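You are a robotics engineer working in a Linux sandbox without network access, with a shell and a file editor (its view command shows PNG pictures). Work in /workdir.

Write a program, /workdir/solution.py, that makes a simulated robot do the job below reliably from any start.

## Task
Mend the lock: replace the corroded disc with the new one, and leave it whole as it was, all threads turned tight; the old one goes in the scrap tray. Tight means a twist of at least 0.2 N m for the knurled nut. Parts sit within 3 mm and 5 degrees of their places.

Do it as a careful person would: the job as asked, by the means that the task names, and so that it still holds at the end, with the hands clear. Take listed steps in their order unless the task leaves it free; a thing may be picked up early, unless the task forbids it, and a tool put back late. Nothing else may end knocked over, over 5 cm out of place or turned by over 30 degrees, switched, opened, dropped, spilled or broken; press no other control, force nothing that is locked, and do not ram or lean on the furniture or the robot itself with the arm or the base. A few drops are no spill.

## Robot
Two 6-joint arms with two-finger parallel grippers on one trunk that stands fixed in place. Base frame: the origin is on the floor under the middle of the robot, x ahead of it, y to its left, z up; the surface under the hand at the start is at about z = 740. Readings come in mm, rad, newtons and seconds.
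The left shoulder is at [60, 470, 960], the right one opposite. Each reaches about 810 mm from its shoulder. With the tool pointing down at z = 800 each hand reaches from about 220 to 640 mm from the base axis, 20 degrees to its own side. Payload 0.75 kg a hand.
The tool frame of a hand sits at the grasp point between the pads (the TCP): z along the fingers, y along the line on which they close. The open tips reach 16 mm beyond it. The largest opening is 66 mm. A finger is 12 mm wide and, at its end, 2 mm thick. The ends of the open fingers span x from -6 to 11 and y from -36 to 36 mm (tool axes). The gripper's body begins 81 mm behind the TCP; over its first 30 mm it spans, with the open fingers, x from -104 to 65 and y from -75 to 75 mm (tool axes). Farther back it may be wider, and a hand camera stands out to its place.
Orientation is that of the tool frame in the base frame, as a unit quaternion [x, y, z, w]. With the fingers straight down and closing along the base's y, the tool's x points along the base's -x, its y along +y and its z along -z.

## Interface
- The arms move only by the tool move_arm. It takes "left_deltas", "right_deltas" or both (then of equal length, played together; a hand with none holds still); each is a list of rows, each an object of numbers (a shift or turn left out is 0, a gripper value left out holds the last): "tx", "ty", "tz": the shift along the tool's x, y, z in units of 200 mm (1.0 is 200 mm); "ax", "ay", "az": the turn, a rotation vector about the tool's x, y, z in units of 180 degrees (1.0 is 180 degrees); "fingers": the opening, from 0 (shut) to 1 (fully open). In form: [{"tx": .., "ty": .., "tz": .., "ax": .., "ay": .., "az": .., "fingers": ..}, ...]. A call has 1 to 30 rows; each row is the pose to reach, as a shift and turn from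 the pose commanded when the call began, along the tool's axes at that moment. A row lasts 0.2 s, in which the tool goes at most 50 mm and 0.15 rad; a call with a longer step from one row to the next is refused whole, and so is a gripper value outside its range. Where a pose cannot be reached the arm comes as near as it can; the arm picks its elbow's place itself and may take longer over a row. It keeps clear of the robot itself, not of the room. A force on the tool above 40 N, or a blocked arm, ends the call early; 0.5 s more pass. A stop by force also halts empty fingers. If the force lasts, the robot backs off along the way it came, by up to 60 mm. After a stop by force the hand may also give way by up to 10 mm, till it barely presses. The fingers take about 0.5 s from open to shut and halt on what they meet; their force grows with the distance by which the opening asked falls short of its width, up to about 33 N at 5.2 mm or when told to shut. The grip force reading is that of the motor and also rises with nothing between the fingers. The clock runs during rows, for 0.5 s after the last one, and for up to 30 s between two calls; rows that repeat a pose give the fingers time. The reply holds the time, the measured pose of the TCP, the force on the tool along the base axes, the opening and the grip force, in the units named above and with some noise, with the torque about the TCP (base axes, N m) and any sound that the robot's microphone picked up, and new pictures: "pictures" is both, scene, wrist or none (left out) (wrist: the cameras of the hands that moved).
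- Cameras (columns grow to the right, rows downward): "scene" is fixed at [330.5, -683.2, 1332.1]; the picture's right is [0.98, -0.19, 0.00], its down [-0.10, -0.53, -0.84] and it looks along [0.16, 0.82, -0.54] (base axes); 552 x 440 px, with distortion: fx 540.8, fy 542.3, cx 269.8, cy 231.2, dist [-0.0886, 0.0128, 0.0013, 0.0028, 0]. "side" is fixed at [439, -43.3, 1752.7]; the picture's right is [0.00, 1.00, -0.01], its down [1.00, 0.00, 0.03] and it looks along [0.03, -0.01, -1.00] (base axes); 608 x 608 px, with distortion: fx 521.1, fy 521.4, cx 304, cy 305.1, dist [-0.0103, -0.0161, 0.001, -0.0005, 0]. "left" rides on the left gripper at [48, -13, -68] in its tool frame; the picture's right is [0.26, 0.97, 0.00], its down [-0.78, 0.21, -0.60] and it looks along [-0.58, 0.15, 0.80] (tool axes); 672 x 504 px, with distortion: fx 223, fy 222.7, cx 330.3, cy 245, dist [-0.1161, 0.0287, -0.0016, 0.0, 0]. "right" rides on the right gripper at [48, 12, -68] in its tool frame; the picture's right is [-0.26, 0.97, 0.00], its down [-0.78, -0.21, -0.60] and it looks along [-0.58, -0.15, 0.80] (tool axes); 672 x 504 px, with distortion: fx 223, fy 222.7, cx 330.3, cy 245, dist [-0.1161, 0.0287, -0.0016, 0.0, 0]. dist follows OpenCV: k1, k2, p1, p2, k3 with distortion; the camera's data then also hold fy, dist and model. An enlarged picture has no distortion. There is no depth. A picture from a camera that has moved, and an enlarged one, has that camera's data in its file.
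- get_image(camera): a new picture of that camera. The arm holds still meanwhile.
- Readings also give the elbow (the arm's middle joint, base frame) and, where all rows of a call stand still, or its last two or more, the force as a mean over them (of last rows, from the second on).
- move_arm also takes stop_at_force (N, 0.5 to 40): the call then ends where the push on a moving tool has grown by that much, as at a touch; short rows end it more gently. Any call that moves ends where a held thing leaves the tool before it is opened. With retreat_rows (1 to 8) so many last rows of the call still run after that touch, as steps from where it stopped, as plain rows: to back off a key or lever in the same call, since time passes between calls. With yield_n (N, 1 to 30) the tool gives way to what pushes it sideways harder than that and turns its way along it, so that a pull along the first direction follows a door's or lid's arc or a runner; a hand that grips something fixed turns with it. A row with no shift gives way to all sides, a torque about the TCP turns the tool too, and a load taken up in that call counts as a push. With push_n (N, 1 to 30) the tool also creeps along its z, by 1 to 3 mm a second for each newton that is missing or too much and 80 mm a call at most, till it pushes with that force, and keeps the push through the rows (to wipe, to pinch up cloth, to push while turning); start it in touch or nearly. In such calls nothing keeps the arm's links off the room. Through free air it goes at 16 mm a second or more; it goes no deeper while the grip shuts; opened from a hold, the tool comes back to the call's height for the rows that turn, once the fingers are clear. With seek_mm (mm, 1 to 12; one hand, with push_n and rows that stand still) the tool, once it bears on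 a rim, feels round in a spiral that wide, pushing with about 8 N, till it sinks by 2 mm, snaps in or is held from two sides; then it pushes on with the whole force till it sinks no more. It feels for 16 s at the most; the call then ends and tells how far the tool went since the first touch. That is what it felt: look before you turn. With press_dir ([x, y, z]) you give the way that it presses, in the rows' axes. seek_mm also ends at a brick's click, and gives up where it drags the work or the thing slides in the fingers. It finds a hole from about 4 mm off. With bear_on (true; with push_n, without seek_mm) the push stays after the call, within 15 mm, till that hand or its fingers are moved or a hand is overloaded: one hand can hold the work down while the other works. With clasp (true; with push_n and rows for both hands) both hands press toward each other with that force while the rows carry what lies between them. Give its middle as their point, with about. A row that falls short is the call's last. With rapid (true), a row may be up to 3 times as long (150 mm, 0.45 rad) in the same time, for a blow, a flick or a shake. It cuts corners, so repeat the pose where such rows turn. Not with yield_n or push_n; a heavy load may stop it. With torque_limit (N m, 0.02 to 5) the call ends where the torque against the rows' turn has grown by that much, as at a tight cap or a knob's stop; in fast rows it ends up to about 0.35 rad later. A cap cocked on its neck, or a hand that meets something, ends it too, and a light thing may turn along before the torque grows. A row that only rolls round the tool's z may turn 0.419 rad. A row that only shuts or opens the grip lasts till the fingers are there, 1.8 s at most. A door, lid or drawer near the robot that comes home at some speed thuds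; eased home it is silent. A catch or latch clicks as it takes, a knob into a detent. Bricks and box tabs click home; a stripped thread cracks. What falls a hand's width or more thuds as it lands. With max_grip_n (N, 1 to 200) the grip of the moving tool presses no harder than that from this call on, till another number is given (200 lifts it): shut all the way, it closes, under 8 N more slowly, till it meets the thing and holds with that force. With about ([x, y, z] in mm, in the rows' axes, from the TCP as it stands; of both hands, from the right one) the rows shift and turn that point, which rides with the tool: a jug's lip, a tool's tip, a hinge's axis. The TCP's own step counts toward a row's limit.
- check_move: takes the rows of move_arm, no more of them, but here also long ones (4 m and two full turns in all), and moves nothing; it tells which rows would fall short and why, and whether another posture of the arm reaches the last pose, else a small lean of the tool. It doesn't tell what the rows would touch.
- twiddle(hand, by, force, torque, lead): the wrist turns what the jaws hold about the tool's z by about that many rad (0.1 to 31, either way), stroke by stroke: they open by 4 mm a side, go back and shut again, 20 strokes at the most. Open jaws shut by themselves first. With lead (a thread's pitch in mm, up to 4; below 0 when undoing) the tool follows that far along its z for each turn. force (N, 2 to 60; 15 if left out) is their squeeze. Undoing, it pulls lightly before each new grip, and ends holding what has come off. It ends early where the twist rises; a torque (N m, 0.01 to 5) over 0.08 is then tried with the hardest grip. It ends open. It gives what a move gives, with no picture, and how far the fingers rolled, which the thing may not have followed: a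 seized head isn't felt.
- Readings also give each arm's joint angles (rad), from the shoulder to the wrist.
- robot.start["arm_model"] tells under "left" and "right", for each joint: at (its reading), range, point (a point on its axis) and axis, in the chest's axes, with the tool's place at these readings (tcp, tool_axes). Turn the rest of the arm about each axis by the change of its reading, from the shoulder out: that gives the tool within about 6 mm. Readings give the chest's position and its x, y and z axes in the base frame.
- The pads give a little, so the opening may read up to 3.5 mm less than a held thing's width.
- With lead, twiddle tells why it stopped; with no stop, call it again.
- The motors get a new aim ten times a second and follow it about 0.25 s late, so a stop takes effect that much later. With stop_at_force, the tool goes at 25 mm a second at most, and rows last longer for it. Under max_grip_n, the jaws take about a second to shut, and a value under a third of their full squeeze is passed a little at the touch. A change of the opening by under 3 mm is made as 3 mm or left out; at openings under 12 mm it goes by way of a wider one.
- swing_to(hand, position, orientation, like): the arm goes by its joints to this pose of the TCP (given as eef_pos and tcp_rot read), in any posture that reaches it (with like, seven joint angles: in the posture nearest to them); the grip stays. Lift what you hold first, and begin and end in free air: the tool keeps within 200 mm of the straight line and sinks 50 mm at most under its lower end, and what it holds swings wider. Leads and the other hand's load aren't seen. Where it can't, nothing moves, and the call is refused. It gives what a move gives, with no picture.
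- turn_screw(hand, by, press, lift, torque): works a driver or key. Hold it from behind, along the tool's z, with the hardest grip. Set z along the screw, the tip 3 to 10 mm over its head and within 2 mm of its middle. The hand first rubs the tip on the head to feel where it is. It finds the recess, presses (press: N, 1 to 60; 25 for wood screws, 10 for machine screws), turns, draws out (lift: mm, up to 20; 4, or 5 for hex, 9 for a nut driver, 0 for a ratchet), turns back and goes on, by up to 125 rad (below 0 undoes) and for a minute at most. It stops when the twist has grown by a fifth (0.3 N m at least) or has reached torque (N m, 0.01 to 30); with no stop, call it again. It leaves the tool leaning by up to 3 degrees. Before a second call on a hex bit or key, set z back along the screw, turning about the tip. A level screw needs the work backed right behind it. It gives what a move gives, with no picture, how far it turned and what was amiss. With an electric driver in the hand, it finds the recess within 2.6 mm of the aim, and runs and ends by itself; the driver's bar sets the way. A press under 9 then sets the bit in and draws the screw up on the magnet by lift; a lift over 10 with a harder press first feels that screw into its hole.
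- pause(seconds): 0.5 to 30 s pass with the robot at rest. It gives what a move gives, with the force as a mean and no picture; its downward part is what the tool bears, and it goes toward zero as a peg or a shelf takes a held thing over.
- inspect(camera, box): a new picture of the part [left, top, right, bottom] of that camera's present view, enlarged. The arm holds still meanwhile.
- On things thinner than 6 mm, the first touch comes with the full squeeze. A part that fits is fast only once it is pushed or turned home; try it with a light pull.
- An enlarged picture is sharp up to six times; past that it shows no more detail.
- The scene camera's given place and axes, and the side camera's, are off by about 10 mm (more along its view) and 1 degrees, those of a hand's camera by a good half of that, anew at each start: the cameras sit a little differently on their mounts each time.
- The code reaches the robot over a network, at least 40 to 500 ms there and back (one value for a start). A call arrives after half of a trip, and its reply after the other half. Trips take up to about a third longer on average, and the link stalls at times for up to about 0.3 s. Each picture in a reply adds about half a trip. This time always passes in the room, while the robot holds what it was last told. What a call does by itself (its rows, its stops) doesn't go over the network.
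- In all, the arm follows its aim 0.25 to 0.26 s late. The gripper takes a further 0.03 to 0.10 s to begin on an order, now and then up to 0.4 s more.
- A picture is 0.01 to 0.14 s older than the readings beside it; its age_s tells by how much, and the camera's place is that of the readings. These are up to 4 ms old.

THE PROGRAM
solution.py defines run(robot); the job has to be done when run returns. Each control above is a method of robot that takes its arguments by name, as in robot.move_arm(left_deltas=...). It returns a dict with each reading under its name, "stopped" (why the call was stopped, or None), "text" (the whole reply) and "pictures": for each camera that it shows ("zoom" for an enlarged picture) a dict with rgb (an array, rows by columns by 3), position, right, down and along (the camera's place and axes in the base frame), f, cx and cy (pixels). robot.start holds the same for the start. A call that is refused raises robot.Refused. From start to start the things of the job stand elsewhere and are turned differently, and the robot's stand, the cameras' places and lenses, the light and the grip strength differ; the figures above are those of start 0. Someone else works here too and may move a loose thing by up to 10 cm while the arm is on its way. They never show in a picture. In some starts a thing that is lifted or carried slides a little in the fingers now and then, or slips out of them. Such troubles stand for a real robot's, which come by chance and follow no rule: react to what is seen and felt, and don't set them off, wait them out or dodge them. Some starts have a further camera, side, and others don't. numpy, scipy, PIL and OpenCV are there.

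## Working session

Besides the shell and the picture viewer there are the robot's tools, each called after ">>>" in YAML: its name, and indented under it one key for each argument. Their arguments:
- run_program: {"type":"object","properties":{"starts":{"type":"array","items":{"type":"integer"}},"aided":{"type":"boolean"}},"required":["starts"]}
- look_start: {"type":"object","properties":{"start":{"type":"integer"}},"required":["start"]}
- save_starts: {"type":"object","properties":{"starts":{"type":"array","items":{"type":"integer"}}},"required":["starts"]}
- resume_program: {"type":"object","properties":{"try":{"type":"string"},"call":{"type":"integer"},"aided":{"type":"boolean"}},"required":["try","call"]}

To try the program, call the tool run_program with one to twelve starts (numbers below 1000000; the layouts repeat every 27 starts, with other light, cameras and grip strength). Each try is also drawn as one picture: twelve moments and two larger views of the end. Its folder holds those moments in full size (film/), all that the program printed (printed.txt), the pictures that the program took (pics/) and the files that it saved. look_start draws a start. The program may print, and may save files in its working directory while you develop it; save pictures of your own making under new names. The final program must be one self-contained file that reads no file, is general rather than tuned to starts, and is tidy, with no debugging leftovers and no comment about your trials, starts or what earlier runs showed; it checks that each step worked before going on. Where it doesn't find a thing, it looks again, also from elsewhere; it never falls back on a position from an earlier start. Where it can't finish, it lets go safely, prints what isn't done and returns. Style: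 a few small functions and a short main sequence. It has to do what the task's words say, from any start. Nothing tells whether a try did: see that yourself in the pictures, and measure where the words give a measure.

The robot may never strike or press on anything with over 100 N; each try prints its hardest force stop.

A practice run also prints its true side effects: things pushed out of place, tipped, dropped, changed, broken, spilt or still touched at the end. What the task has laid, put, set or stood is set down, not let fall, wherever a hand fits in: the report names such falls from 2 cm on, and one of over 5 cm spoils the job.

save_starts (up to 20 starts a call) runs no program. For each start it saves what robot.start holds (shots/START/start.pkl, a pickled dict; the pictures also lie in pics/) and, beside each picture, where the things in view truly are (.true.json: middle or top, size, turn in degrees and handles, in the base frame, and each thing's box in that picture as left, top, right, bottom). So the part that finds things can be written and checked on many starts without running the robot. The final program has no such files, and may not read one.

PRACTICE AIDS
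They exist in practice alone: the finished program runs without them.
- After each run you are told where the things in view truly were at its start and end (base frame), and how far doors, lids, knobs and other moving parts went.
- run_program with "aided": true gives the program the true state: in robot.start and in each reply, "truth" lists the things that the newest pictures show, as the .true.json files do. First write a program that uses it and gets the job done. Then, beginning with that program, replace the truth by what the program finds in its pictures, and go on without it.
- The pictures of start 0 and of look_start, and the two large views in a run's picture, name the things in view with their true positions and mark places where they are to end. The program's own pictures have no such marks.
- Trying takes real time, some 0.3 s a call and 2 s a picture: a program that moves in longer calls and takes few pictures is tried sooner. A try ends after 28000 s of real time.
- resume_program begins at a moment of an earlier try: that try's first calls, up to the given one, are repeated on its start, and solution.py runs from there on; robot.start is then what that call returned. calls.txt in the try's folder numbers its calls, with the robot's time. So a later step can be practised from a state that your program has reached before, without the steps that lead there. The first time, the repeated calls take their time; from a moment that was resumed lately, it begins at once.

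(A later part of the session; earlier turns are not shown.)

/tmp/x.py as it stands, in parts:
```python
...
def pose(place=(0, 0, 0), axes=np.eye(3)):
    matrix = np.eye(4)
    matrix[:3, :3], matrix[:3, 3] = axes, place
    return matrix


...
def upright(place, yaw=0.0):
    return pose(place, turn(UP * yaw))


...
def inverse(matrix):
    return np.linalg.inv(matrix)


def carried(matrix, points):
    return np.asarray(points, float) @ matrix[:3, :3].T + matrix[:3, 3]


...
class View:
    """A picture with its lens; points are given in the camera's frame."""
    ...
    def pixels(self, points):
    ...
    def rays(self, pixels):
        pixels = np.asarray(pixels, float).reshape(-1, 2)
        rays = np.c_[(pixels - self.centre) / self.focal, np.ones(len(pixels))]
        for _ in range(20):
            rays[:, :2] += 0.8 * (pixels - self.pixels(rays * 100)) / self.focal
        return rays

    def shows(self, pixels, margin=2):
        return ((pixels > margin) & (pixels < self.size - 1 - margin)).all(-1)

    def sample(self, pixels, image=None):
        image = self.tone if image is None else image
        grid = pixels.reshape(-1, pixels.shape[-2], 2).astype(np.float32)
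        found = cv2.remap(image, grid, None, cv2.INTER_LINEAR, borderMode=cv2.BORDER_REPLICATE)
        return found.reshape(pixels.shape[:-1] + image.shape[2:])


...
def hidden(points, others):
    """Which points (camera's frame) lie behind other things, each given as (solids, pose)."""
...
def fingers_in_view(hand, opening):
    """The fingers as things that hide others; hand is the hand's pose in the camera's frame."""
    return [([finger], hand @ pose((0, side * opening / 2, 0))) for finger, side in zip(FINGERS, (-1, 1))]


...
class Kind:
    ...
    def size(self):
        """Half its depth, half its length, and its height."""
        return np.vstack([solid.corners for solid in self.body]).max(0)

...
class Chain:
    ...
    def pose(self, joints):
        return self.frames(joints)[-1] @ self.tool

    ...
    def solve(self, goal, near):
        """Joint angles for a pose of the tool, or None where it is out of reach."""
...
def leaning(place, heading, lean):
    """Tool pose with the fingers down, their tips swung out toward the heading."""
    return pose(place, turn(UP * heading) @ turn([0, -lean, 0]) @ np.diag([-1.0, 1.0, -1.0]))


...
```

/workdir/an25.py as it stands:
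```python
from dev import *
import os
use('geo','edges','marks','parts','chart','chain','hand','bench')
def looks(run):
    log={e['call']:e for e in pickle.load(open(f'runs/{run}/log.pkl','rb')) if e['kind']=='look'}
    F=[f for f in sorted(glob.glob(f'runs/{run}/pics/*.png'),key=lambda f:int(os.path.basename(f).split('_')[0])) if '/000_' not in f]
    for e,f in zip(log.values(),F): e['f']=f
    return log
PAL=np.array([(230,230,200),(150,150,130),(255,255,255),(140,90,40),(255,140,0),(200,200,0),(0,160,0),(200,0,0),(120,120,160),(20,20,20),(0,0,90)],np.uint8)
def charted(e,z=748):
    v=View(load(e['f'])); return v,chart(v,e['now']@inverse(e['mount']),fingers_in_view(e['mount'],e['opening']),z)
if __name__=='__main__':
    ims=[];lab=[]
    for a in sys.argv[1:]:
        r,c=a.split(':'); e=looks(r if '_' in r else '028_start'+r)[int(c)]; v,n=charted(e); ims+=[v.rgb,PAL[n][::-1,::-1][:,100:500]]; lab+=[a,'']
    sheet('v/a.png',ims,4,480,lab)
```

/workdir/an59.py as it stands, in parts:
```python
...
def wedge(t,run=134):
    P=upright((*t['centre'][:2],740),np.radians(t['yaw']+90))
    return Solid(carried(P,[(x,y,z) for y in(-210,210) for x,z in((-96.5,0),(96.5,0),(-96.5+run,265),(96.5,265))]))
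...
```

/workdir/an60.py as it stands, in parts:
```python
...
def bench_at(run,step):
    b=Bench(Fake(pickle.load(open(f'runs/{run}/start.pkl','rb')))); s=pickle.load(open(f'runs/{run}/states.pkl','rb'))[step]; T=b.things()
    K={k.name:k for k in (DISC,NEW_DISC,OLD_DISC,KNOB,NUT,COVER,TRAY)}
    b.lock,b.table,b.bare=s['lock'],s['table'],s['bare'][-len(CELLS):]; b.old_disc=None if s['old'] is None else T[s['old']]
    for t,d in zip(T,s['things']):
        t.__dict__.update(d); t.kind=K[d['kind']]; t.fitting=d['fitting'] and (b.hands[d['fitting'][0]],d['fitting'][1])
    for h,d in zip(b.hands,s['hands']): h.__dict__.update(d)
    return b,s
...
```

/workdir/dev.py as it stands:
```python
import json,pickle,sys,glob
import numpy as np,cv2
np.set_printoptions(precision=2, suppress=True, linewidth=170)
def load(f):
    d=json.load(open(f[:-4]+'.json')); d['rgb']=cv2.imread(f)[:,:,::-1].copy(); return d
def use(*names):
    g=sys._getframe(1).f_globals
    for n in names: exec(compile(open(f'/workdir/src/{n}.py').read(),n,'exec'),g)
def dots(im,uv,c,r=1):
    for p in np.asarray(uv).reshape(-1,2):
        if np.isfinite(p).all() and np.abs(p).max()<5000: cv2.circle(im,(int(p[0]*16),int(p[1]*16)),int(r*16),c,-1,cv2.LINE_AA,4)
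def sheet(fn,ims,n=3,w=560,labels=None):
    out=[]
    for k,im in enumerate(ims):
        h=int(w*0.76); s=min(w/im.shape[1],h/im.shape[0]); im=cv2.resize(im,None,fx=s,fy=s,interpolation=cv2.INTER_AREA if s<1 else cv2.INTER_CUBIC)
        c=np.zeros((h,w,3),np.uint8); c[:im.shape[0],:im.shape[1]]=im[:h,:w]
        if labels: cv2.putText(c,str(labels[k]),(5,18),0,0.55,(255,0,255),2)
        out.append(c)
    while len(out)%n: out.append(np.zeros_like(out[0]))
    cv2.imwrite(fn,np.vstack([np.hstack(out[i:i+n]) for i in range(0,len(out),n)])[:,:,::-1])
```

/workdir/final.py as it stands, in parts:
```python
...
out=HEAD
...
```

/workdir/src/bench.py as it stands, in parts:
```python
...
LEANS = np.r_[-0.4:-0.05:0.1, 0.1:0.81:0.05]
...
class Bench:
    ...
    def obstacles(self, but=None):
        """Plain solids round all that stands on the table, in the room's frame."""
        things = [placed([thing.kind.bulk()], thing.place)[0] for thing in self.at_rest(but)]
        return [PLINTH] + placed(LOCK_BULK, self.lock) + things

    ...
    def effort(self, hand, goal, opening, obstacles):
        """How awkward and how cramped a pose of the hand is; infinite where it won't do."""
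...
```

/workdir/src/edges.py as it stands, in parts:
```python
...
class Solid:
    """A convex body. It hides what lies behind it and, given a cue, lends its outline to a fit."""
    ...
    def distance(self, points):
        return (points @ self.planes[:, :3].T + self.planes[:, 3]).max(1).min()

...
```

View /workdir/v/b.png

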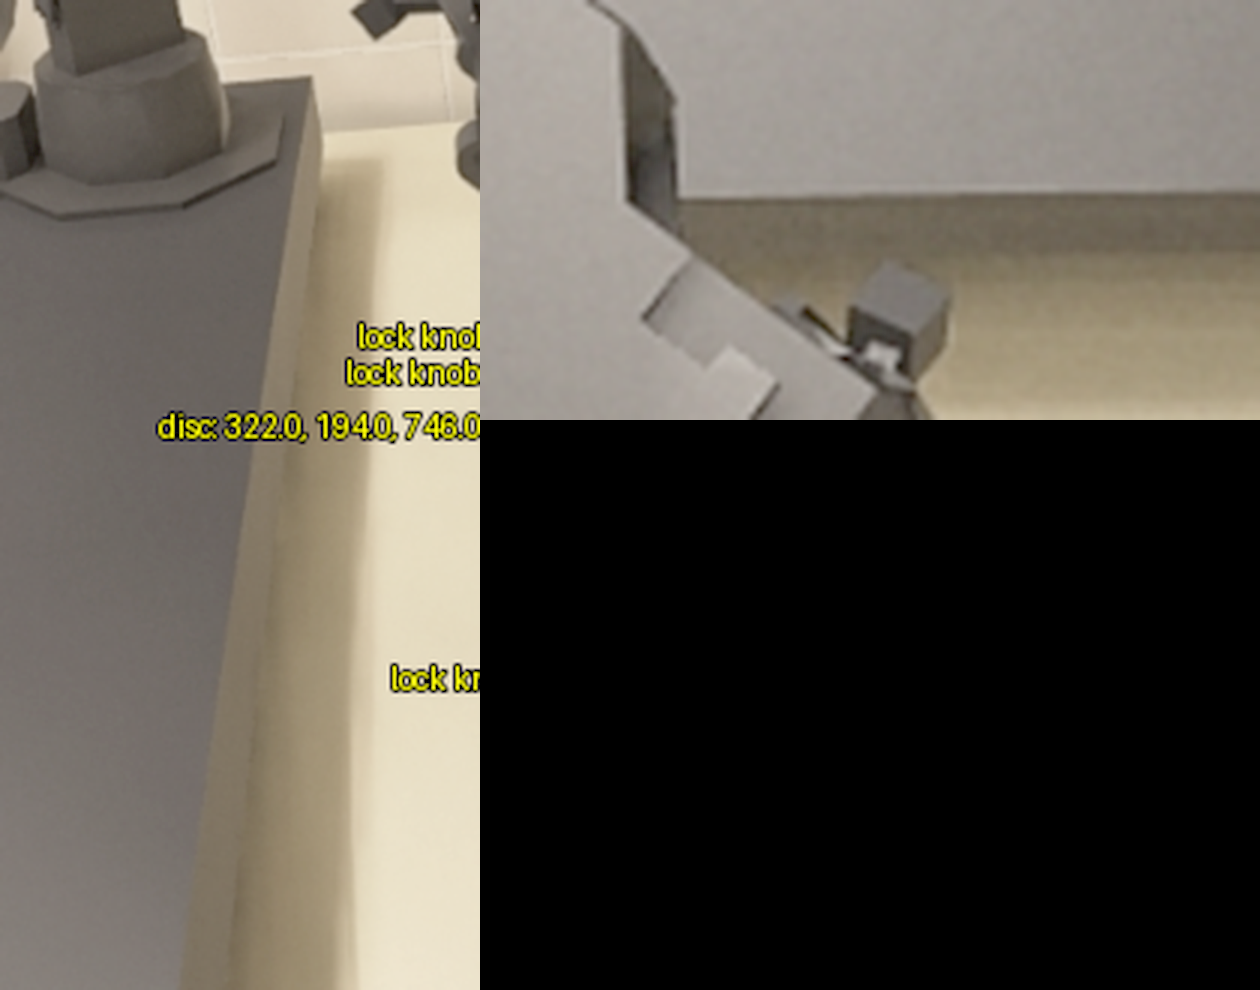

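```bash
cd /workdir; ls shots/0 shots/0/pics | head -20; cat > an66.py <<'E'
from an25 import *
def ray(v,p): return v.read[:3,3], v.read[:3,:3]@v.rays(p)[0]
def plane(v,p,q):
    o,a=ray(v,p); _,b=ray(v,q); n=np.cross(a,b); return n/np.linalg.norm(n),o
S=pickle.load(open('shots/0/start.pkl','rb')); sc,sd=View(S['pictures']['scene']),View(S['pictures']['side'])
for name,e1,e2 in (('top',((104,135.7),(60,440)),((235,133.2),(330,131.7))),('bottom',((107.7,160),(76,440)),((235,142.5),(330,141.5)))):
    (n1,o1),(n2,o2)=plane(sc,*e1),plane(sd,*e2)
    for y in (-200,0,300): print(name,np.linalg.solve([n1,n2,(0,1,0)],[n1@o1,n2@o2,y]).round())
print(S['arm_model']['left'])
E
python3 an66.py
```

```text
shots/0:
pics
start.pkl

shots/0/pics:
000_left.json
000_left.png
000_left.true.json
000_right.json
000_right.png
000_right.true.json
000_scene.json
000_scene.png
000_scene.true.json
000_side.json
000_side.png
000_side.true.json
top [-229. -200. -480.]
top [-304.    0. -721.]
top [ -417.   300. -1082.]
bottom [ 484. -200. 1907.]
bottom [ 496.    0. 1957.]
bottom [ 515.  300. 2033.]
{'at': [0.88401, 0.17767, 0.00017, 1.41215, 0.0007, 1.56504, 0.88296], 'range': [[-3.05433, 3.05433], [-1.81514, 1.22173], [0.0, 0.0], [0.03491, 3.10669], [-3.05433, 3.05433], [-1.8326, 2.19911], [-3.05433, 3.05433]], 'point': [[60.0, 470.0, -48.1], [60.0, 470.0, 0.0], [60.0, 470.0, 0.0], [130.8, 383.7, 284.8], [257.6, 229.1, 281.0], [321.0, 151.7, 279.1], [320.0, 152.8, 174.3]], 'axis': [[0.0, 0.0, -1.0], [0.7733, 0.6341, 0.0], [0.0, 0.0, 0.0], [0.7733, 0.6341, 0.0], [-0.6339, 0.7731, 0.019], [0.7733, 0.6341, -0.0007], [0.0089, -0.0097, 0.9999]], 'slides': [False, False, False, False, False, False, False], 'tcp': [319.3, 153.7, 79.3], 'tool_axes': [[-1.0, 0.0003, 0.0081], [0.0003, 1.0, 0.0097], [-0.0081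, 0.0097, -0.9999]]}
```

```bash
cd /workdir; cat > an66.py <<'E'
from an25 import *
ims=[];lab=[]
for n in ('362_zoom','368_zoom','369_zoom','373_left','374_zoom'):
    v=View(load(f'runs/043_start551/pics/{n}.png')); im=(255*(v.rgb/255.)**0.6).astype(np.uint8).copy()
    for x,z,c in ((196,860,(255,0,0)),(196,740,(0,255,0))):
        P=carried(inverse(v.read),[(x,y,z) for y in range(-300,650,5)]); P=P[P[:,2]>20]
        for p in v.pixels(P):
            if np.abs(p).max()<2000: cv2.circle(im,tuple(int(q) for q in p),1,c,-1)
    ims.append(im); lab.append(n); print(n,v.read[:3,3],v.read[:3,2])
for s in (1,2,3,4,5,6,7,8): 
    S=pickle.load(open(f'shots/{s}/start.pkl','rb')); print(s,S['pictures']['scene']['position'],S['chest position'])
sheet('v/a.png',ims,3,520,lab)
E
python3 an66.py
```

```text
362_zoom [431.  100.5 870.2] [ 0.41 -0.61 -0.68]
368_zoom [311.2 394.9 867.6] [-0.09 -0.83 -0.56]
369_zoom [310.1 395.1 866.9] [-0.09 -0.82 -0.56]
373_left [ 260.7  337.  1065.6] [ 0.56 -0.16 -0.82]
374_zoom [ 260.9  336.9 1065.8] [ 0.56 -0.16 -0.81]
1 [ 572.  -338.6 1532.4] [0.1, 0.0, 960.0]
2 [ 577.4  528.  1569.7] [-0.2, 0.0, 960.0]
3 [ 166.  -565.9 1347.9] [-0.1, -0.1, 960.0]
4 [ 523.9 -580.3 1359.6] [0.1, -0.2, 960.0]
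5 [ 749.5 -258.3 1559.2] [0.2, 0.1, 960.1]
6 [ 524.7 -397.5 1609.1] [0.0, 0.1, 960.0]
7 [ 776.1  551.1 1426. ] [-0.0, -0.1, 960.0]
8 [ 595.8 -369.9 1546. ] [0.0, -0.0, 960.0]
```

View /workdir/v/a.png

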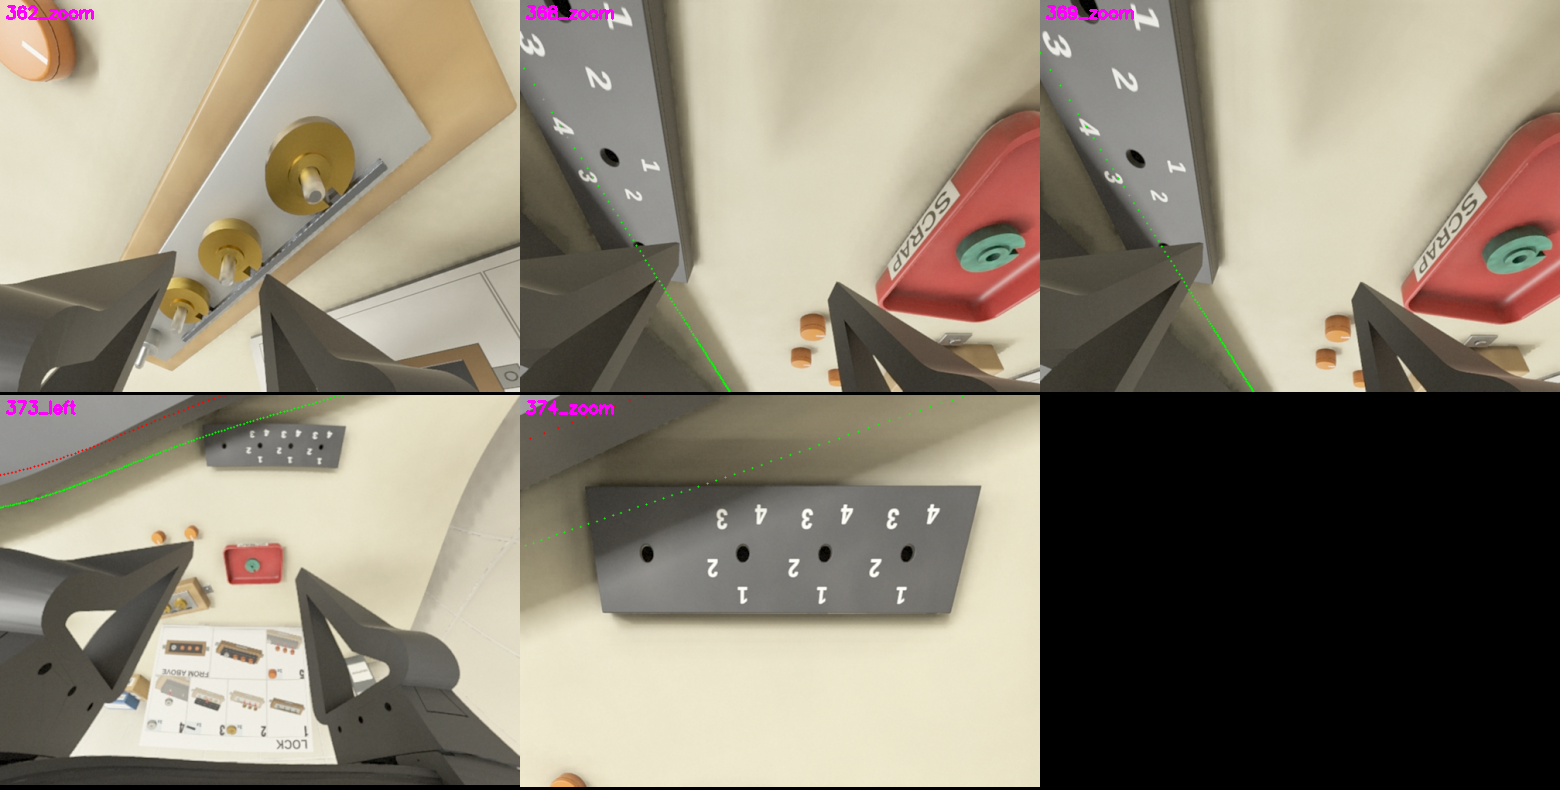

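```bash
cd /workdir; cat > an66.py <<'E'
from an25 import *
import itertools
# score each (x,z) line along y by edge strength in all fixed cameras
xs,zs=np.arange(130,230,2),np.arange(720,900,2); M=np.zeros((len(xs),len(zs))); n=0
for s in range(27):
    S=pickle.load(open(f'shots/{s}/start.pkl','rb'))
    for c in ('scene','side'):
        if c not in S['pictures']: continue
        v=View(S['pictures'][c]); g=cv2.GaussianBlur(np.log(v.rgb.mean(2)+8).astype(np.float32),(0,0),1.5)
        G=np.hypot(cv2.Sobel(g,-1,1,0),cv2.Sobel(g,-1,0,1))
        P=np.stack(np.meshgrid(xs,np.arange(-300,301,20),zs,indexing='ij'),-1).transpose(0,2,1,3)
        px=v.pixels(carried(inverse(v.read),P)); val=v.sample(px,G); val[~v.shows(px)]=np.nan
        m=np.nan_to_num(np.nanmedian(val,-1)); M+=m/(m.max()+1e-6); n+=1
print(n)
from scipy.ndimage import maximum_filter
for i,j in np.argwhere((M==maximum_filter(M,9))&(M>0.5*M.max())): print(xs[i],zs[j],M[i,j].round(1))
cv2.imwrite('v/a.png',cv2.resize((M.T[::-1]/M.max()*255).astype(np.uint8),None,fx=8,fy=8))
E
python3 an66.py 2>&1 | grep -v -i warn
```

```text
  m=np.nan_to_num(np.nanmedian(val,-1)); M+=m/(m.max()+1e-6); n+=1
54
170 826 14.7
172 730 12.7
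180 746 13.9
180 770 14.5
186 728 13.5
188 828 15.2
200 858 14.5
218 740 22.7
218 774 24.2
218 792 22.8
222 878 16.8
222 898 16.7
```

View /workdir/v/a.png

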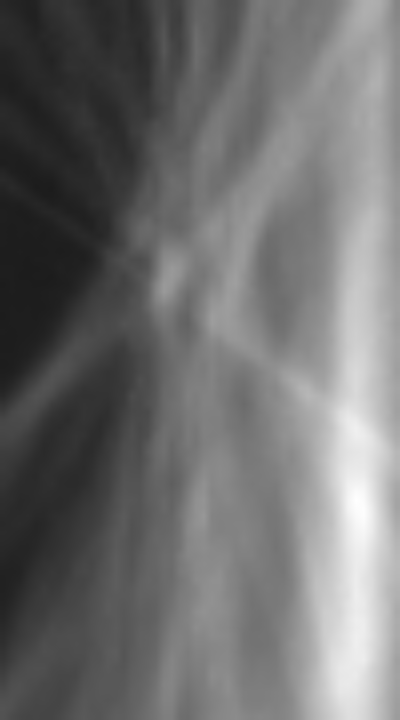

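```bash
cd /workdir; cat > an66.py <<'E'
from an25 import *
import warnings; warnings.simplefilter('ignore')
xs,zs=np.arange(130,230,1.),np.arange(720,900,1.); M=np.zeros((len(xs),len(zs))); N=M*0; n=0; ims=[];lab=[]
for r in [r[5:] for p in ('041','042') for r in sorted(glob.glob(f'runs/{p}_*'))]:
    for c,e in looks(r).items():
        if c<40 or 'f' not in e: continue
        eye=e['now']@inverse(e['mount'])
        if eye[0,3]>400: continue
        v=View(load(e['f'])); ys=np.arange(-500,501,25)
        P=carried(inverse(eye),[(172,y,830) for y in ys]); ok=v.shows(v.pixels(P),10)&(P[:,2]>40)&~hidden(P,fingers_in_view(e['mount'],e['opening']))
        if ok.sum()<5: continue
        g=cv2.GaussianBlur(np.log(v.rgb.mean(2)+8).astype(np.float32),(0,0),1.2); G=np.hypot(cv2.Sobel(g,-1,1,0),cv2.Sobel(g,-1,0,1))
        P=np.stack(np.meshgrid(xs,ys[ok],zs,indexing='ij'),-1).transpose(0,2,1,3)
        px=v.pixels(carried(inverse(eye),P)); val=v.sample(px,G); val[~v.shows(px)]=0
        m=np.median(val,-1); M+=m/(m.max()+1e-6); n+=1; print(r,c,eye[:3,3].round(),ok.sum())
        im=(255*(v.rgb/255.)**0.6).astype(np.uint8).copy()
        for x,z,col in ((172,830,(255,0,0)),(172,740,(0,255,0))):
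            Q=carried(inverse(eye),[(x,y,z) for y in range(-600,650,10)]); Q=Q[Q[:,2]>20]
            for p in v.pixels(Q):
                if np.abs(p).max()<2000: cv2.circle(im,tuple(int(q) for q in p),1,col,-1)
        ims.append(im); lab.append(f'{r[9:]} {c}')
print(n)
from scipy.ndimage import maximum_filter
for i,j in np.argwhere((M==maximum_filter(M,15))&(M>0.5*M.max())): print(xs[i],zs[j],M[i,j].round(1))
k=max(1,len(ims)//8)
sheet('v/a.png',ims[::k][:8]+[cv2.cvtColor(cv2.resize((M.T[::-1]/M.max()*255).astype(np.uint8),(672,504)),cv2.COLOR_GRAY2RGB)],3,520,lab[::k][:8]+['map'])
E
python3 an66.py 2>&1 | tail -40
```

```text
041_start428 219 [325. 320. 898.] 13
041_start430 229 [289.  55. 940.] 5
042_start437 214 [277.  23. 933.] 5
042_start437 308 [ 299.  119. 1062.] 16
042_start441 218 [281. 282. 941.] 5
042_start444 341 [ 293.  105. 1054.] 9
042_start444 370 [ 272.  111. 1057.] 9
042_start449 311 [ 269.   94. 1058.] 8
042_start451 88 [ 365. -272.  896.] 14
042_start452 186 [ 326. -304.  900.] 5
042_start452 211 [290. 255. 933.] 5
27
130.0 722.0 3.8
130.0 745.0 3.8
135.0 803.0 4.9
139.0 762.0 3.7
142.0 720.0 4.5
145.0 812.0 5.4
148.0 779.0 3.6
155.0 728.0 4.6
155.0 753.0 4.0
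162.0 827.0 6.6
165.0 762.0 3.9
169.0 726.0 3.9
170.0 752.0 3.9
171.0 784.0 3.7
172.0 825.0 6.3
174.0 740.0 3.9
182.0 758.0 4.0
184.0 830.0 6.5
184.0 847.0 7.0
191.0 784.0 3.7
203.0 721.0 5.5
204.0 735.0 5.5
207.0 746.0 5.5
207.0 891.0 3.6
210.0 835.0 4.5
212.0 767.0 5.7
219.0 790.0 6.5
229.0 761.0 5.2
```

View /workdir/v/a.png

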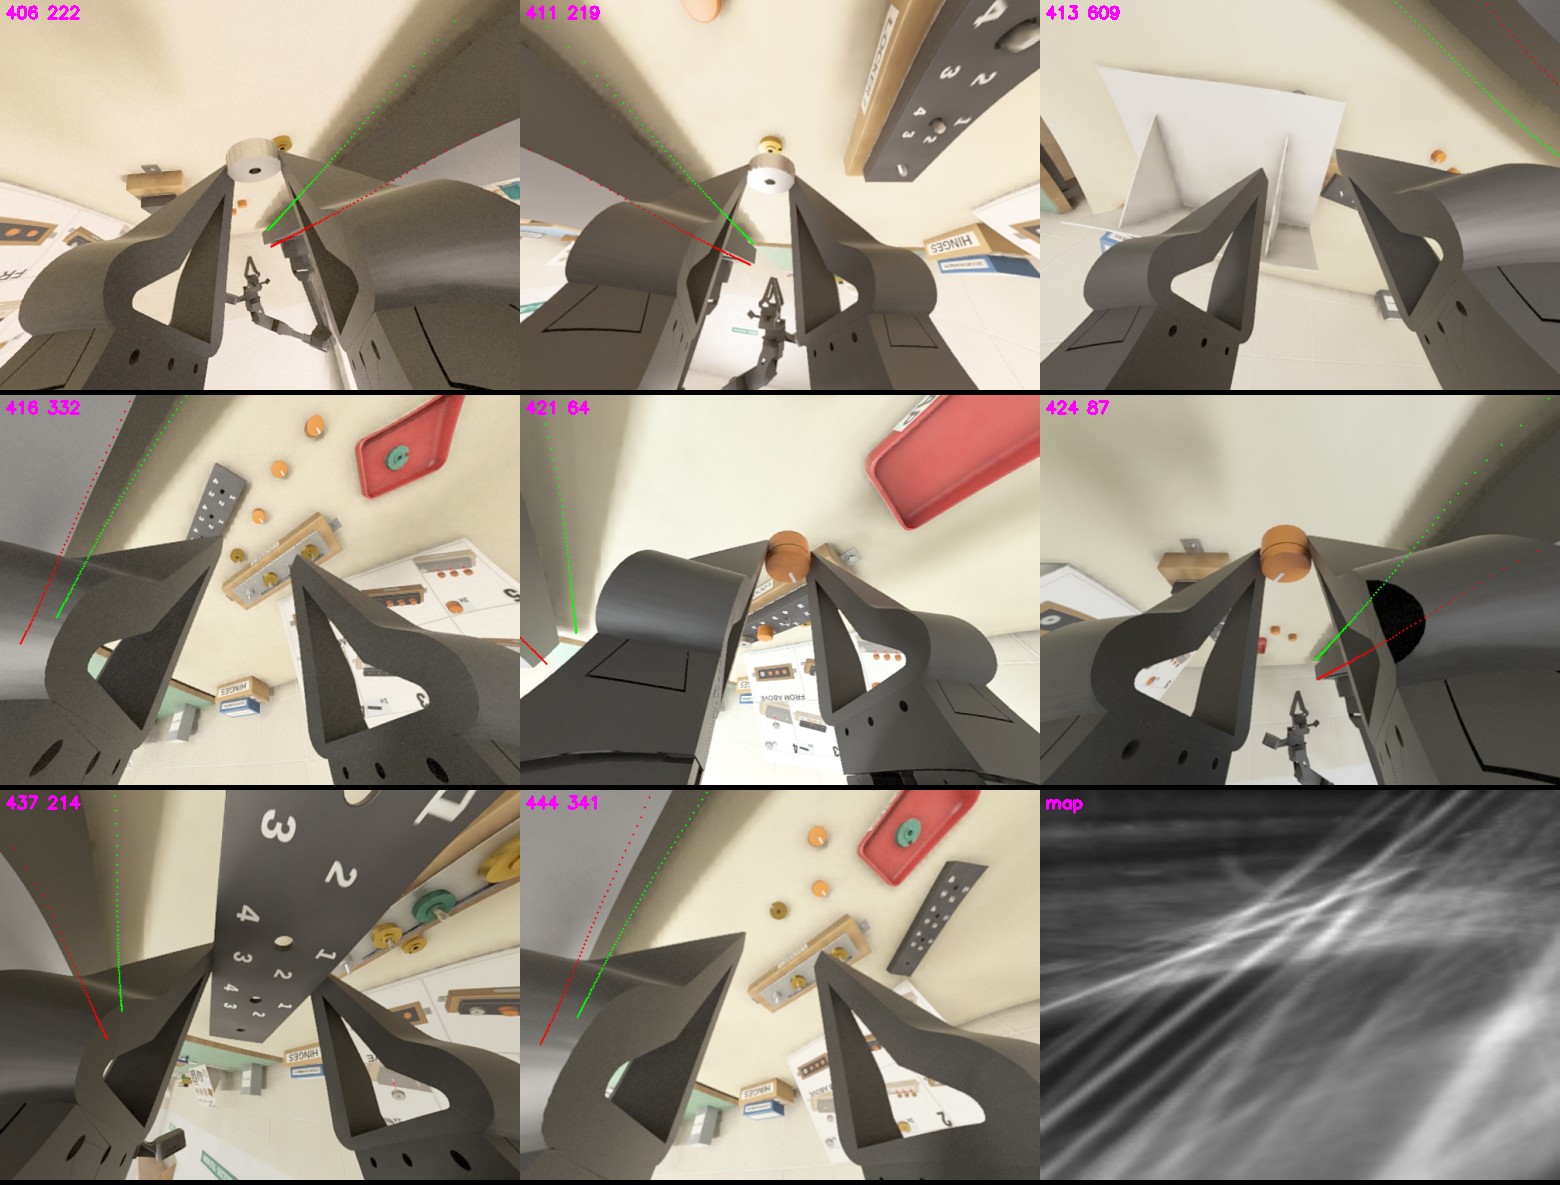

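```bash
cd /workdir; cat src/chart.py; sed -n 120,220p src/geo.py; nproc; cat dev.py | head -40
```

```text
CELL = 2.0
CELLS = np.stack(np.meshgrid(np.arange(196, 760, CELL), np.arange(-600, 600, CELL), indexing="ij"), -1)
UNSEEN = -1
BARE = ("table", "shade")


def colour_number(name):
    return list(TINTS).index(name)


def chart(view, eye, others, height):
    """The name of the colour, by number, that a picture shows at this height in each cell."""
    points = carried(inverse(eye), np.dstack([CELLS, np.broadcast_to(height, CELLS.shape[:2])]))
    spots = view.pixels(points)
    shown = view.shows(spots, 4) & (spots[..., 1] < 0.7 * view.size[1]) & (points[..., 2] > 20)
    shown[shown] = ~hidden(points[shown], others)
    colours = np.log(view.sample(spots, view.rgb)[shown] + 8.0)
    lit = colours[:, 1] >= np.percentile(colours[:, 1], 30)
    tints = (colours - np.median(colours[lit], axis=0)) @ np.array([[1, 0, 0], [-1, 1, 1], [0, -1, 0]])
    apart = [np.linalg.norm((tints[:, None] - some) / (0.1, 0.14, 0.35), axis=2).min(1) for some in TINTS.values()]
    names = np.full(shown.shape, UNSEEN)
    names[shown] = np.argmin(apart, axis=0)
    return names


def votes(charts, *colours):
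    """For each cell: 1 where the charts show one of these colours, -1 where another, 0 where none shows it."""
    charts = np.array(charts)
    seen = (charts != UNSEEN).sum(0)
    alike = np.isin(charts, [colour_number(name) for name in colours]).sum(0)
    return ((2 * alike - seen) / np.maximum(seen, 1)).astype(np.float32)


def footprint(kind, yaw, margin):
    """The cells that a thing covers, with a margin, round the middle of a square."""
    half = int(np.linalg.norm(kind.size[:2]) / CELL) + 25
    corners = (kind.body[0].corners @ turn(UP * yaw).T)[:, 1::-1] / CELL + half
    outside = np.ones((2 * half + 1,) * 2, np.uint8)
    cv2.fillConvexPoly(outside, cv2.convexHull(corners.round().astype(np.int32)), 0)
    return (cv2.distanceTransform(outside, cv2.DIST_L2, 5) * CELL <= margin).astype(np.float32)


def likeness(names, kind, ground, weight):
    """For each cell: how well a thing there explains a chart, with this weight on the ground round it; and its yaw."""
    alike, bare = votes([names], *kind.colours), votes([names], *set(ground) - set(kind.colours))
    yaws = np.radians(np.arange(-90, 90, 4)) if kind.oblong else np.zeros(1)
    merits = []
    for yaw in yaws:
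        inside, ring = footprint(kind, yaw, 0), footprint(kind, yaw, 16) - footprint(kind, yaw, 6)
        merits.append((1 - weight) * cv2.filter2D(alike, -1, inside / inside.sum(), borderType=cv2.BORDER_CONSTANT)
                      + weight * cv2.filter2D(bare, -1, ring / ring.sum(), borderType=cv2.BORDER_CONSTANT))
    return np.max(merits, 0), yaws[np.argmax(merits, 0)]


def distances(place):
    return np.linalg.norm(CELLS - place[:2, 3], axis=2)


def covered(solids):
    """The cells over which these solids stand."""
    cells = np.zeros(CELLS.shape[:2], np.uint8)
    for solid in solids:
        corners = (solid.corners[:, :2] - CELLS[0, 0])[:, ::-1] / CELL
        cv2.fillConvexPoly(cells, cv2.convexHull(corners.round().astype(np.int32)), 1)
    return cells > 0


def backdrop(charts, known, table):
    """Solids round the unknown things at the far side of the table, taken to lean back as the leaflet does."""
    explained = cv2.dilate(covered(known).astype(np.uint8), np.ones((17, 17), np.uint8)) > 0
    unknown = (votes(charts, *BARE) < 0.4) & (np.array(charts) != UNSEEN).any(0) & ~explained
    unknown = cv2.morphologyEx(unknown.astype(np.uint8), cv2.MORPH_OPEN, np.ones((3, 3), np.uint8))
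    _, patches = cv2.connectedComponents(cv2.morphologyEx(unknown, cv2.MORPH_CLOSE, np.ones((7, 7), np.uint8)))
    feet = [CELLS[patches == patch].astype(np.float32) for patch in set(patches[-1]) - {0}]
    return [Solid([(x + back, y, table + up) for x, y in cv2.convexHull(foot)[:, 0]
                   for back, up in ((0, 0), (135, 265), (300, 0))]) for foot in feet if len(foot) > 200]


def knob_rows(view, eye, others, table):
    """Poses that the lock could have, by three orange knobs in a row in this picture."""
    height = KNOB_SEAT + KNOB.size[2] / 2
    names = chart(view, eye, others, table + height)
    orange = np.isin(names, [colour_number("orange"), colour_number("brass")]).astype(np.uint8)
    _, _, stats, middles = cv2.connectedComponentsWithStats(orange)
    knobs = middles[(stats[:, 4] * CELL ** 2 > 200) & (stats[:, 4] * CELL ** 2 < 1800), ::-1] * CELL + CELLS[0, 0]
    for first, middle, last in itertools.permutations(knobs, 3):
        along = first - last
        scale = np.ptp(SPINDLES) / np.linalg.norm(along)
        if np.linalg.norm(first + last - 2 * middle) < 14 and abs(scale - 1) < 0.25:
            place = eye[:3, 3] + scale * (np.r_[middle, table + height] - eye[:3, 3])
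            yield upright(place, np.arctan2(-along[0], along[1])) @ pose((0, -SPINDLES[1], -height))


def levelled(points, places):
    """The upright pose that best carries these points onto those places."""
    a, b = points - points.mean(0), places - places.mean(0)
    yaw = np.arctan2(np.cross(a, b)[:, 2].sum(), (a * b)[:, :2].sum())
    return upright(places.mean(0) - turn(UP * yaw) @ points.mean(0), yaw)
2
import json,pickle,sys,glob
import numpy as np,cv2
np.set_printoptions(precision=2, suppress=True, linewidth=170)
def load(f):
    d=json.load(open(f[:-4]+'.json')); d['rgb']=cv2.imread(f)[:,:,::-1].copy(); return d
def use(*names):
    g=sys._getframe(1).f_globals
    for n in names: exec(compile(open(f'/workdir/src/{n}.py').read(),n,'exec'),g)
def dots(im,uv,c,r=1):
    for p in np.asarray(uv).reshape(-1,2):
        if np.isfinite(p).all() and np.abs(p).max()<5000: cv2.circle(im,(int(p[0]*16),int(p[1]*16)),int(r*16),c,-1,cv2.LINE_AA,4)
def sheet(fn,ims,n=3,w=560,labels=None):
    out=[]
    for k,im in enumerate(ims):
        h=int(w*0.76); s=min(w/im.shape[1],h/im.shape[0]); im=cv2.resize(im,None,fx=s,fy=s,interpolation=cv2.INTER_AREA if s<1 else cv2.INTER_CUBIC)
        c=np.zeros((h,w,3),np.uint8); c[:im.shape[0],:im.shape[1]]=im[:h,:w]
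        if labels: cv2.putText(c,str(labels[k]),(5,18),0,0.55,(255,0,255),2)
        out.append(c)
    while len(out)%n: out.append(np.zeros_like(out[0]))
    cv2.imwrite(fn,np.vstack([np.hstack(out[i:i+n]) for i in range(0,len(out),n)])[:,:,::-1])
```

```bash
cd /workdir; cat an59.py | head -20; sed -n 1,60p src/edges.py; cat > an67.py <<'E'
# share of random moves of a loose part after which no grasp is found
from an60 import *
import an25,time
an25.SAY=lambda *a:None
from multiprocessing import Pool
D=pickle.load(open('/tmp/charts.pkl','rb'))
def moves(b,part,W,n,seed):
    rng=np.random.default_rng(seed); P=part.place; others=b.obstacles(part)[1:]+[W]; out=[]
    while len(out)<n:
        a=rng.uniform(0,2*np.pi); Q=pose(np.r_[rng.uniform(50,100)*np.array([np.cos(a),np.sin(a)]),0])@P@upright((0,0,0),rng.uniform(-.5,.5))
        dx,dy=part.kind.size[:2]; pts=carried(Q,[(x,y,5) for x in np.linspace(-dx,dx,3) for y in np.linspace(-dy,dy,9 if dy>50 else 3)])
        if pts[:,0].min()>172 and min(s.distance(pts) for s in others)>8: out.append(Q)
    return out
def feasible(b,part):
    obst=b.obstacles(part); k=part.kind
    heads=k.headings if k.oblong else range(-180,180,12)
    for hand in b.hands:
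        for lean in sorted(LEANS,key=abs):
            for h in heads:
                if np.isfinite(b.effort(hand,part.place@leaning((0,0,k.hold),np.radians(h),lean),k.opening,obst)): return True
    return False
def one(r):
    C,t,z=D[r]; W=wedge(t); out=[r[9:],int(r[9:])%27]; tot=[]
    for step,name,get in ((9,'disc',lambda b:b.new_disc),(10,'cover',lambda b:b.cover),(11,'nut',lambda b:b.nut),(12,'k1',lambda b:b.knobs[0]),(13,'k2',lambda b:b.knobs[1]),(14,'k3',lambda b:b.knobs[2])):
        b,s=bench_at(r,step); part=get(b); P=part.place; bad=0; M=moves(b,part,W,24,step)
        for Q in M:
            part.place=Q; bad+=not feasible(b,part)
        out+=[name,P[:2,3].round(),bad]; tot.append(bad/24)
    return out,tot
def runs():
    R={}
    for r in D:
        if 14 in pickle.load(open(f'runs/{r}/states.pkl','rb')): R[int(r[9:])%27]=r
    return [R[k] for k in sorted(R)]
if __name__=='__main__':
    if len(sys.argv)>1: an25.PLINTH=Solid([(x,y,z) for x in (-200,float(sys.argv[1])) for y in (-650,650) for z in (700,float(sys.argv[2]))])
    T=[]
    for o,t in Pool(2).map(one,runs()): print(*o); T.append(t)
    print(np.mean(T,0))
E
time python3 an67.py; time python3 an67.py 178 840 | tail -1
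```

```text
import sys,glob,pickle,os
from multiprocessing import Pool
exec(''.join(open(f'src/{n}.py').read() for n in 'geo edges marks parts chart chain hand bench'.split()))
np.set_printoptions(precision=0,suppress=True,linewidth=200)
def wedge(t,run=134):
    P=upright((*t['centre'][:2],740),np.radians(t['yaw']+90))
    return Solid(carried(P,[(x,y,z) for y in(-210,210) for x,z in((-96.5,0),(96.5,0),(-96.5+run,265),(96.5,265))]))
def one(f):
    R=pickle.load(open(f,'rb')); L=[t for e in R for t in (e.get('truth') or []) if 'leaflet' in t['name']]
    if not L: return None
    W=wedge(L[0]); last={}; out=[]
    for e in R:
        if e['kind']!='send': continue
        a=last.get(e['side'],e['now']); last[e['side']]=e['now']
        pts=hull(e['opening']); n=len(pts)
        if e['part']=='cover': pts=np.vstack([pts,carried(e['load'],block(27,104,0,18))])
        for s in np.linspace(0,1,9)[1:]:
            p=carried(between(a,e['now'],s),pts); d=(p@W.planes[:,:3].T+W.planes[:,3]).max(1)
            out.append((d.min(),e['call'],e['side'][0],e['part'],'cover' if d.argmin()>=n else pts[d.argmin()].round().tolist(),e['now'][:3,3].round().tolist(),s))
    m=min(out,key=lambda o:o[0]); s=int(f.split('start')[1].split('/')[0])


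ANY, WARM, COOL, DARK, BRIGHT, DULL = (0, 0), (1, 0), (-1, 0), (0, -1), (0, 1), (-1, -0.3)


def line(start, end, spacing, cue):
    """Points along an edge: place, direction, and how the inside differs (warmth, brightness)."""
    length = np.linalg.norm(end - start)
    count = max(1, round(length / spacing))
    share = (np.arange(count)[:, None] + 0.5) / count
    return np.c_[start + share * (end - start), np.tile([*(end - start) / length, *cue], (count, 1))]


class Solid:
    """A convex body. It hides what lies behind it and, given a cue, lends its outline to a fit."""

    def __init__(self, corners, cue=None, spacing=2.0, opaque=True):
        self.corners, self.cue, self.spacing, self.opaque = np.array(corners, float), cue, spacing, opaque
        hull = ConvexHull(self.corners)
        self.planes = np.unique(hull.equations.round(6), axis=0)
        self.facets, self.top = hull.equations, self.corners[:, 2].max()
        self.seams = np.array([(a, b, *np.delete(hull.simplices[a], k))
                               for a, others in enumerate(hull.neighbors) for k, b in enumerate(others) if a < b])

    def outline(self, eye):
        facing = self.facets[:, :3] @ eye + self.facets[:, 3] > 0
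        edges = [np.zeros((0, 8))]
        for _, _, i, j in self.seams[facing[self.seams[:, 0]] != facing[self.seams[:, 1]]]:
            a, b = self.corners[i], self.corners[j]
            if np.cross(a - eye, b - eye) @ (self.corners.mean(0) - eye) < 0:
                a, b = b, a
            edges.append(line(a, b, self.spacing, self.cue))
        return np.vstack(edges)

    def distance(self, points):
        return (points @ self.planes[:, :3].T + self.planes[:, 3]).max(1).min()

    def hides(self, eye, points):
        slope = (points - eye) @ self.planes[:, :3].T
        cross = -(self.planes[:, :3] @ eye + self.planes[:, 3]) / np.where(np.abs(slope) < 1e-9, 1e-9, slope)
        enter = np.where(slope < 0, cross, 0).max(1)
        leave = np.where(slope >= 0, cross, np.inf).min(1)
        return (enter < leave) & (enter < 1 - 0.3 / np.linalg.norm(points - eye, axis=1))


def block(half_x, half_y, *levels):
    """Corners of a box; a level is a height, or a height and how far the sides are drawn in there."""
    levels = [level if np.ndim(level) else (level, 0) for level in levels]
    return [(a * (half_x - inset), b * (half_y - inset), z) for a in (-1, 1) for b in (-1, 1) for z, inset in levels]


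def drum(*rings, y=0.0, count=40):
    """Corners of a turned part from its rings (radius, height)."""
    angles = np.arange(count) * 2 * np.pi / count
    return [(r * np.cos(a), y + r * np.sin(a), z) for r, z in rings for a in angles]


def hidden(points, others):
    """Which points (camera's frame) lie behind other things, each given as (solids, pose)."""
    blocked = np.zeros(len(points), bool)
351 0 disc [318. 190.] 0 cover [316.  24.] 3 nut [ 351. -206.] 0 k1 [376. 240.] 0 k2 [351. 119.] 0 k3 [449. 228.] 0
406 1 disc [272. -92.] 6 cover [317.   1.] 2 nut [ 351. -230.] 0 k1 [339. 205.] 0 k2 [314. 134.] 0 k3 [400. 240.] 0
381 3 disc [ 396. -224.] 0 cover [327. 302.] 2 nut [ 315. -203.] 0 k1 [350. 204.] 0 k2 [339. 132.] 0 k3 [425. 215.] 0
382 4 disc [ 288. -126.] 2 cover [340. -25.] 2 nut [ 339. -205.] 0 k1 [327. 216.] 0 k2 [399. 204.] 0 k3 [352. 144.] 0
410 5 disc [546.  12.] 0 cover [315. -36.] 8 nut [ 327. -229.] 0 k1 [327. 179.] 0 k2 [316. 108.] 0 k3 [510. 227.] 0
411 6 disc [326. -22.] 0 cover [568. 253.] 0 nut [352.  62.] 0 k1 [353. 180.] 0 k2 [305. 120.] 0 k3 [316. 241.] 0
385 7 disc [ 450. -182.] 0 cover [316.  -0.] 6 nut [ 340. -217.] 0 k1 [352. 206.] 0 k2 [352. 131.] 0 k3 [291. 253.] 2
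359 8 disc [550. 110.] 0 cover [316.  12.] 3 nut [ 328. -229.] 0 k1 [315. 181.] 0 k2 [329. 109.] 0 k3 [496. 229.] 0
414 9 disc [266. -32.] 5 cover [314. 337.] 4 nut [ 328. -218.] 0 k1 [339. 204.] 0 k2 [328. 133.] 0 k3 [352.  60.] 0
388 10 disc [294.  96.] 1 cover [543. 372.] 1 nut [ 364. -191.] 0 k1 [340. 215.] 0 k2 [352. 144.] 0 k3 [362.  59.] 0
416 11 disc [ 420. -188.] 0 cover [315. -24.] 8 nut [ 329. -217.] 0 k1 [316. 205.] 0 k2 [328. 133.] 0 k3 [363.  61.] 0
417 12 disc [560. -86.] 0 cover [545. 253.] 0 nut [ 375. -170.] 0 k1 [304. 180.] 0 k2 [363. 132.] 0 k3 [ 326. -229.] 0
256 13 disc [ 286. -128.] 2 cover [328.  24.] 5 nut [ 364. -178.] 0 k1 [327. 228.] 0 k2 [363. 155.] 0 k3 [413. 216.] 0
392 14 disc [ 418. -160.] 0 cover [315. 288.] 4 nut [ 340. -191.] 0 k1 [340. 204.] 0 k2 [411. 215.] 0 k3 [363. 133.] 0
393 15 disc [ 542. -144.] 0 cover [315. -24.] 9 nut [ 351. -204.] 0 k1 [340. 205.] 0 k2 [326. 131.] 0 k3 [362.  61.] 0
421 16 disc [556.  20.] 1 cover [339.  -1.] 3 nut [ 425. -193.] 0 k1 [303. 227.] 0 k2 [353. 155.] 0 k3 [ 351. -170.] 0
396 18 disc [ 514. -136.] 0 cover [315. -25.] 9 nut [ 341. -203.] 0 k1 [328. 203.] 0 k2 [315. 132.] 0 k3 [361.  73.] 0
424 19 disc [ 608. -212.] 0 cover [327.  35.] 6 nut [ 352. -132.] 0 k1 [315. 229.] 0 k2 [364. 168.] 0 k3 [ 364. -205.] 0
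427 22 disc [244.  60.] 4 cover [340.  -1.] 3 nut [ 376. -168.] 0 k1 [316. 229.] 0 k2 [339. 155.] 0 k3 [ 327. -229.] 0
428 23 disc [346.  10.] 0 cover [459. 479.] 1 nut [291. 253.] 0 k1 [352. 204.] 0 k2 [303. 143.] 0 k3 [363. 108.] 0
430 25 disc [ 430. -166.] 0 cover [327. -12.] 5 nut [ 354. -203.] 0 k1 [339. 205.] 0 k2 [412. 218.] 0 k3 [365. 119.] 0
[0. 0. 0. 0. 0. 0.]
[0. 0. 0. 0. 0. 0.]
real	0m39.266s
user	1m8.150s
sys	0m0.620s

real	0m32.509s
user	0m57.720s
sys	0m0.547s
```

```bash
cd /workdir; sed -i 's/print(np.mean(T,0))/print((np.mean(T,0)*100).round(1).tolist())/' an67.py; python3 an67.py | tail -1; python3 an67.py 180 842
```

```text
[4.2, 16.7, 0.0, 0.0, 0.0, 0.4]
351 0 disc [318. 190.] 0 cover [316.  24.] 1 nut [ 351. -206.] 0 k1 [376. 240.] 0 k2 [351. 119.] 0 k3 [449. 228.] 0
406 1 disc [272. -92.] 0 cover [317.   1.] 0 nut [ 351. -230.] 0 k1 [339. 205.] 0 k2 [314. 134.] 0 k3 [400. 240.] 0
381 3 disc [ 396. -224.] 0 cover [327. 302.] 0 nut [ 315. -203.] 0 k1 [350. 204.] 0 k2 [339. 132.] 0 k3 [425. 215.] 0
382 4 disc [ 288. -126.] 0 cover [340. -25.] 2 nut [ 339. -205.] 0 k1 [327. 216.] 0 k2 [399. 204.] 0 k3 [352. 144.] 0
410 5 disc [546.  12.] 0 cover [315. -36.] 5 nut [ 327. -229.] 0 k1 [327. 179.] 0 k2 [316. 108.] 0 k3 [510. 227.] 0
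411 6 disc [326. -22.] 0 cover [568. 253.] 0 nut [352.  62.] 0 k1 [353. 180.] 0 k2 [305. 120.] 0 k3 [316. 241.] 0
385 7 disc [ 450. -182.] 0 cover [316.  -0.] 3 nut [ 340. -217.] 0 k1 [352. 206.] 0 k2 [352. 131.] 0 k3 [291. 253.] 0
359 8 disc [550. 110.] 0 cover [316.  12.] 0 nut [ 328. -229.] 0 k1 [315. 181.] 0 k2 [329. 109.] 0 k3 [496. 229.] 0
414 9 disc [266. -32.] 0 cover [314. 337.] 2 nut [ 328. -218.] 0 k1 [339. 204.] 0 k2 [328. 133.] 0 k3 [352.  60.] 0
388 10 disc [294.  96.] 0 cover [543. 372.] 1 nut [ 364. -191.] 0 k1 [340. 215.] 0 k2 [352. 144.] 0 k3 [362.  59.] 0
416 11 disc [ 420. -188.] 0 cover [315. -24.] 3 nut [ 329. -217.] 0 k1 [316. 205.] 0 k2 [328. 133.] 0 k3 [363.  61.] 0
417 12 disc [560. -86.] 0 cover [545. 253.] 0 nut [ 375. -170.] 0 k1 [304. 180.] 0 k2 [363. 132.] 0 k3 [ 326. -229.] 0
256 13 disc [ 286. -128.] 0 cover [328.  24.] 1 nut [ 364. -178.] 0 k1 [327. 228.] 0 k2 [363. 155.] 0 k3 [413. 216.] 0
392 14 disc [ 418. -160.] 0 cover [315. 288.] 3 nut [ 340. -191.] 0 k1 [340. 204.] 0 k2 [411. 215.] 0 k3 [363. 133.] 0
393 15 disc [ 542. -144.] 0 cover [315. -24.] 4 nut [ 351. -204.] 0 k1 [340. 205.] 0 k2 [326. 131.] 0 k3 [362.  61.] 0
421 16 disc [556.  20.] 1 cover [339.  -1.] 1 nut [ 425. -193.] 0 k1 [303. 227.] 0 k2 [353. 155.] 0 k3 [ 351. -170.] 0
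396 18 disc [ 514. -136.] 0 cover [315. -25.] 5 nut [ 341. -203.] 0 k1 [328. 203.] 0 k2 [315. 132.] 0 k3 [361.  73.] 0
424 19 disc [ 608. -212.] 0 cover [327.  35.] 1 nut [ 352. -132.] 0 k1 [315. 229.] 0 k2 [364. 168.] 0 k3 [ 364. -205.] 0
427 22 disc [244.  60.] 1 cover [340.  -1.] 1 nut [ 376. -168.] 0 k1 [316. 229.] 0 k2 [339. 155.] 0 k3 [ 327. -229.] 0
428 23 disc [346.  10.] 0 cover [459. 479.] 1 nut [291. 253.] 0 k1 [352. 204.] 0 k2 [303. 143.] 0 k3 [363. 108.] 0
430 25 disc [ 430. -166.] 0 cover [327. -12.] 1 nut [ 354. -203.] 0 k1 [339. 205.] 0 k2 [412. 218.] 0 k3 [365. 119.] 0
[0.4, 6.9, 0.0, 0.0, 0.0, 0.0]
```

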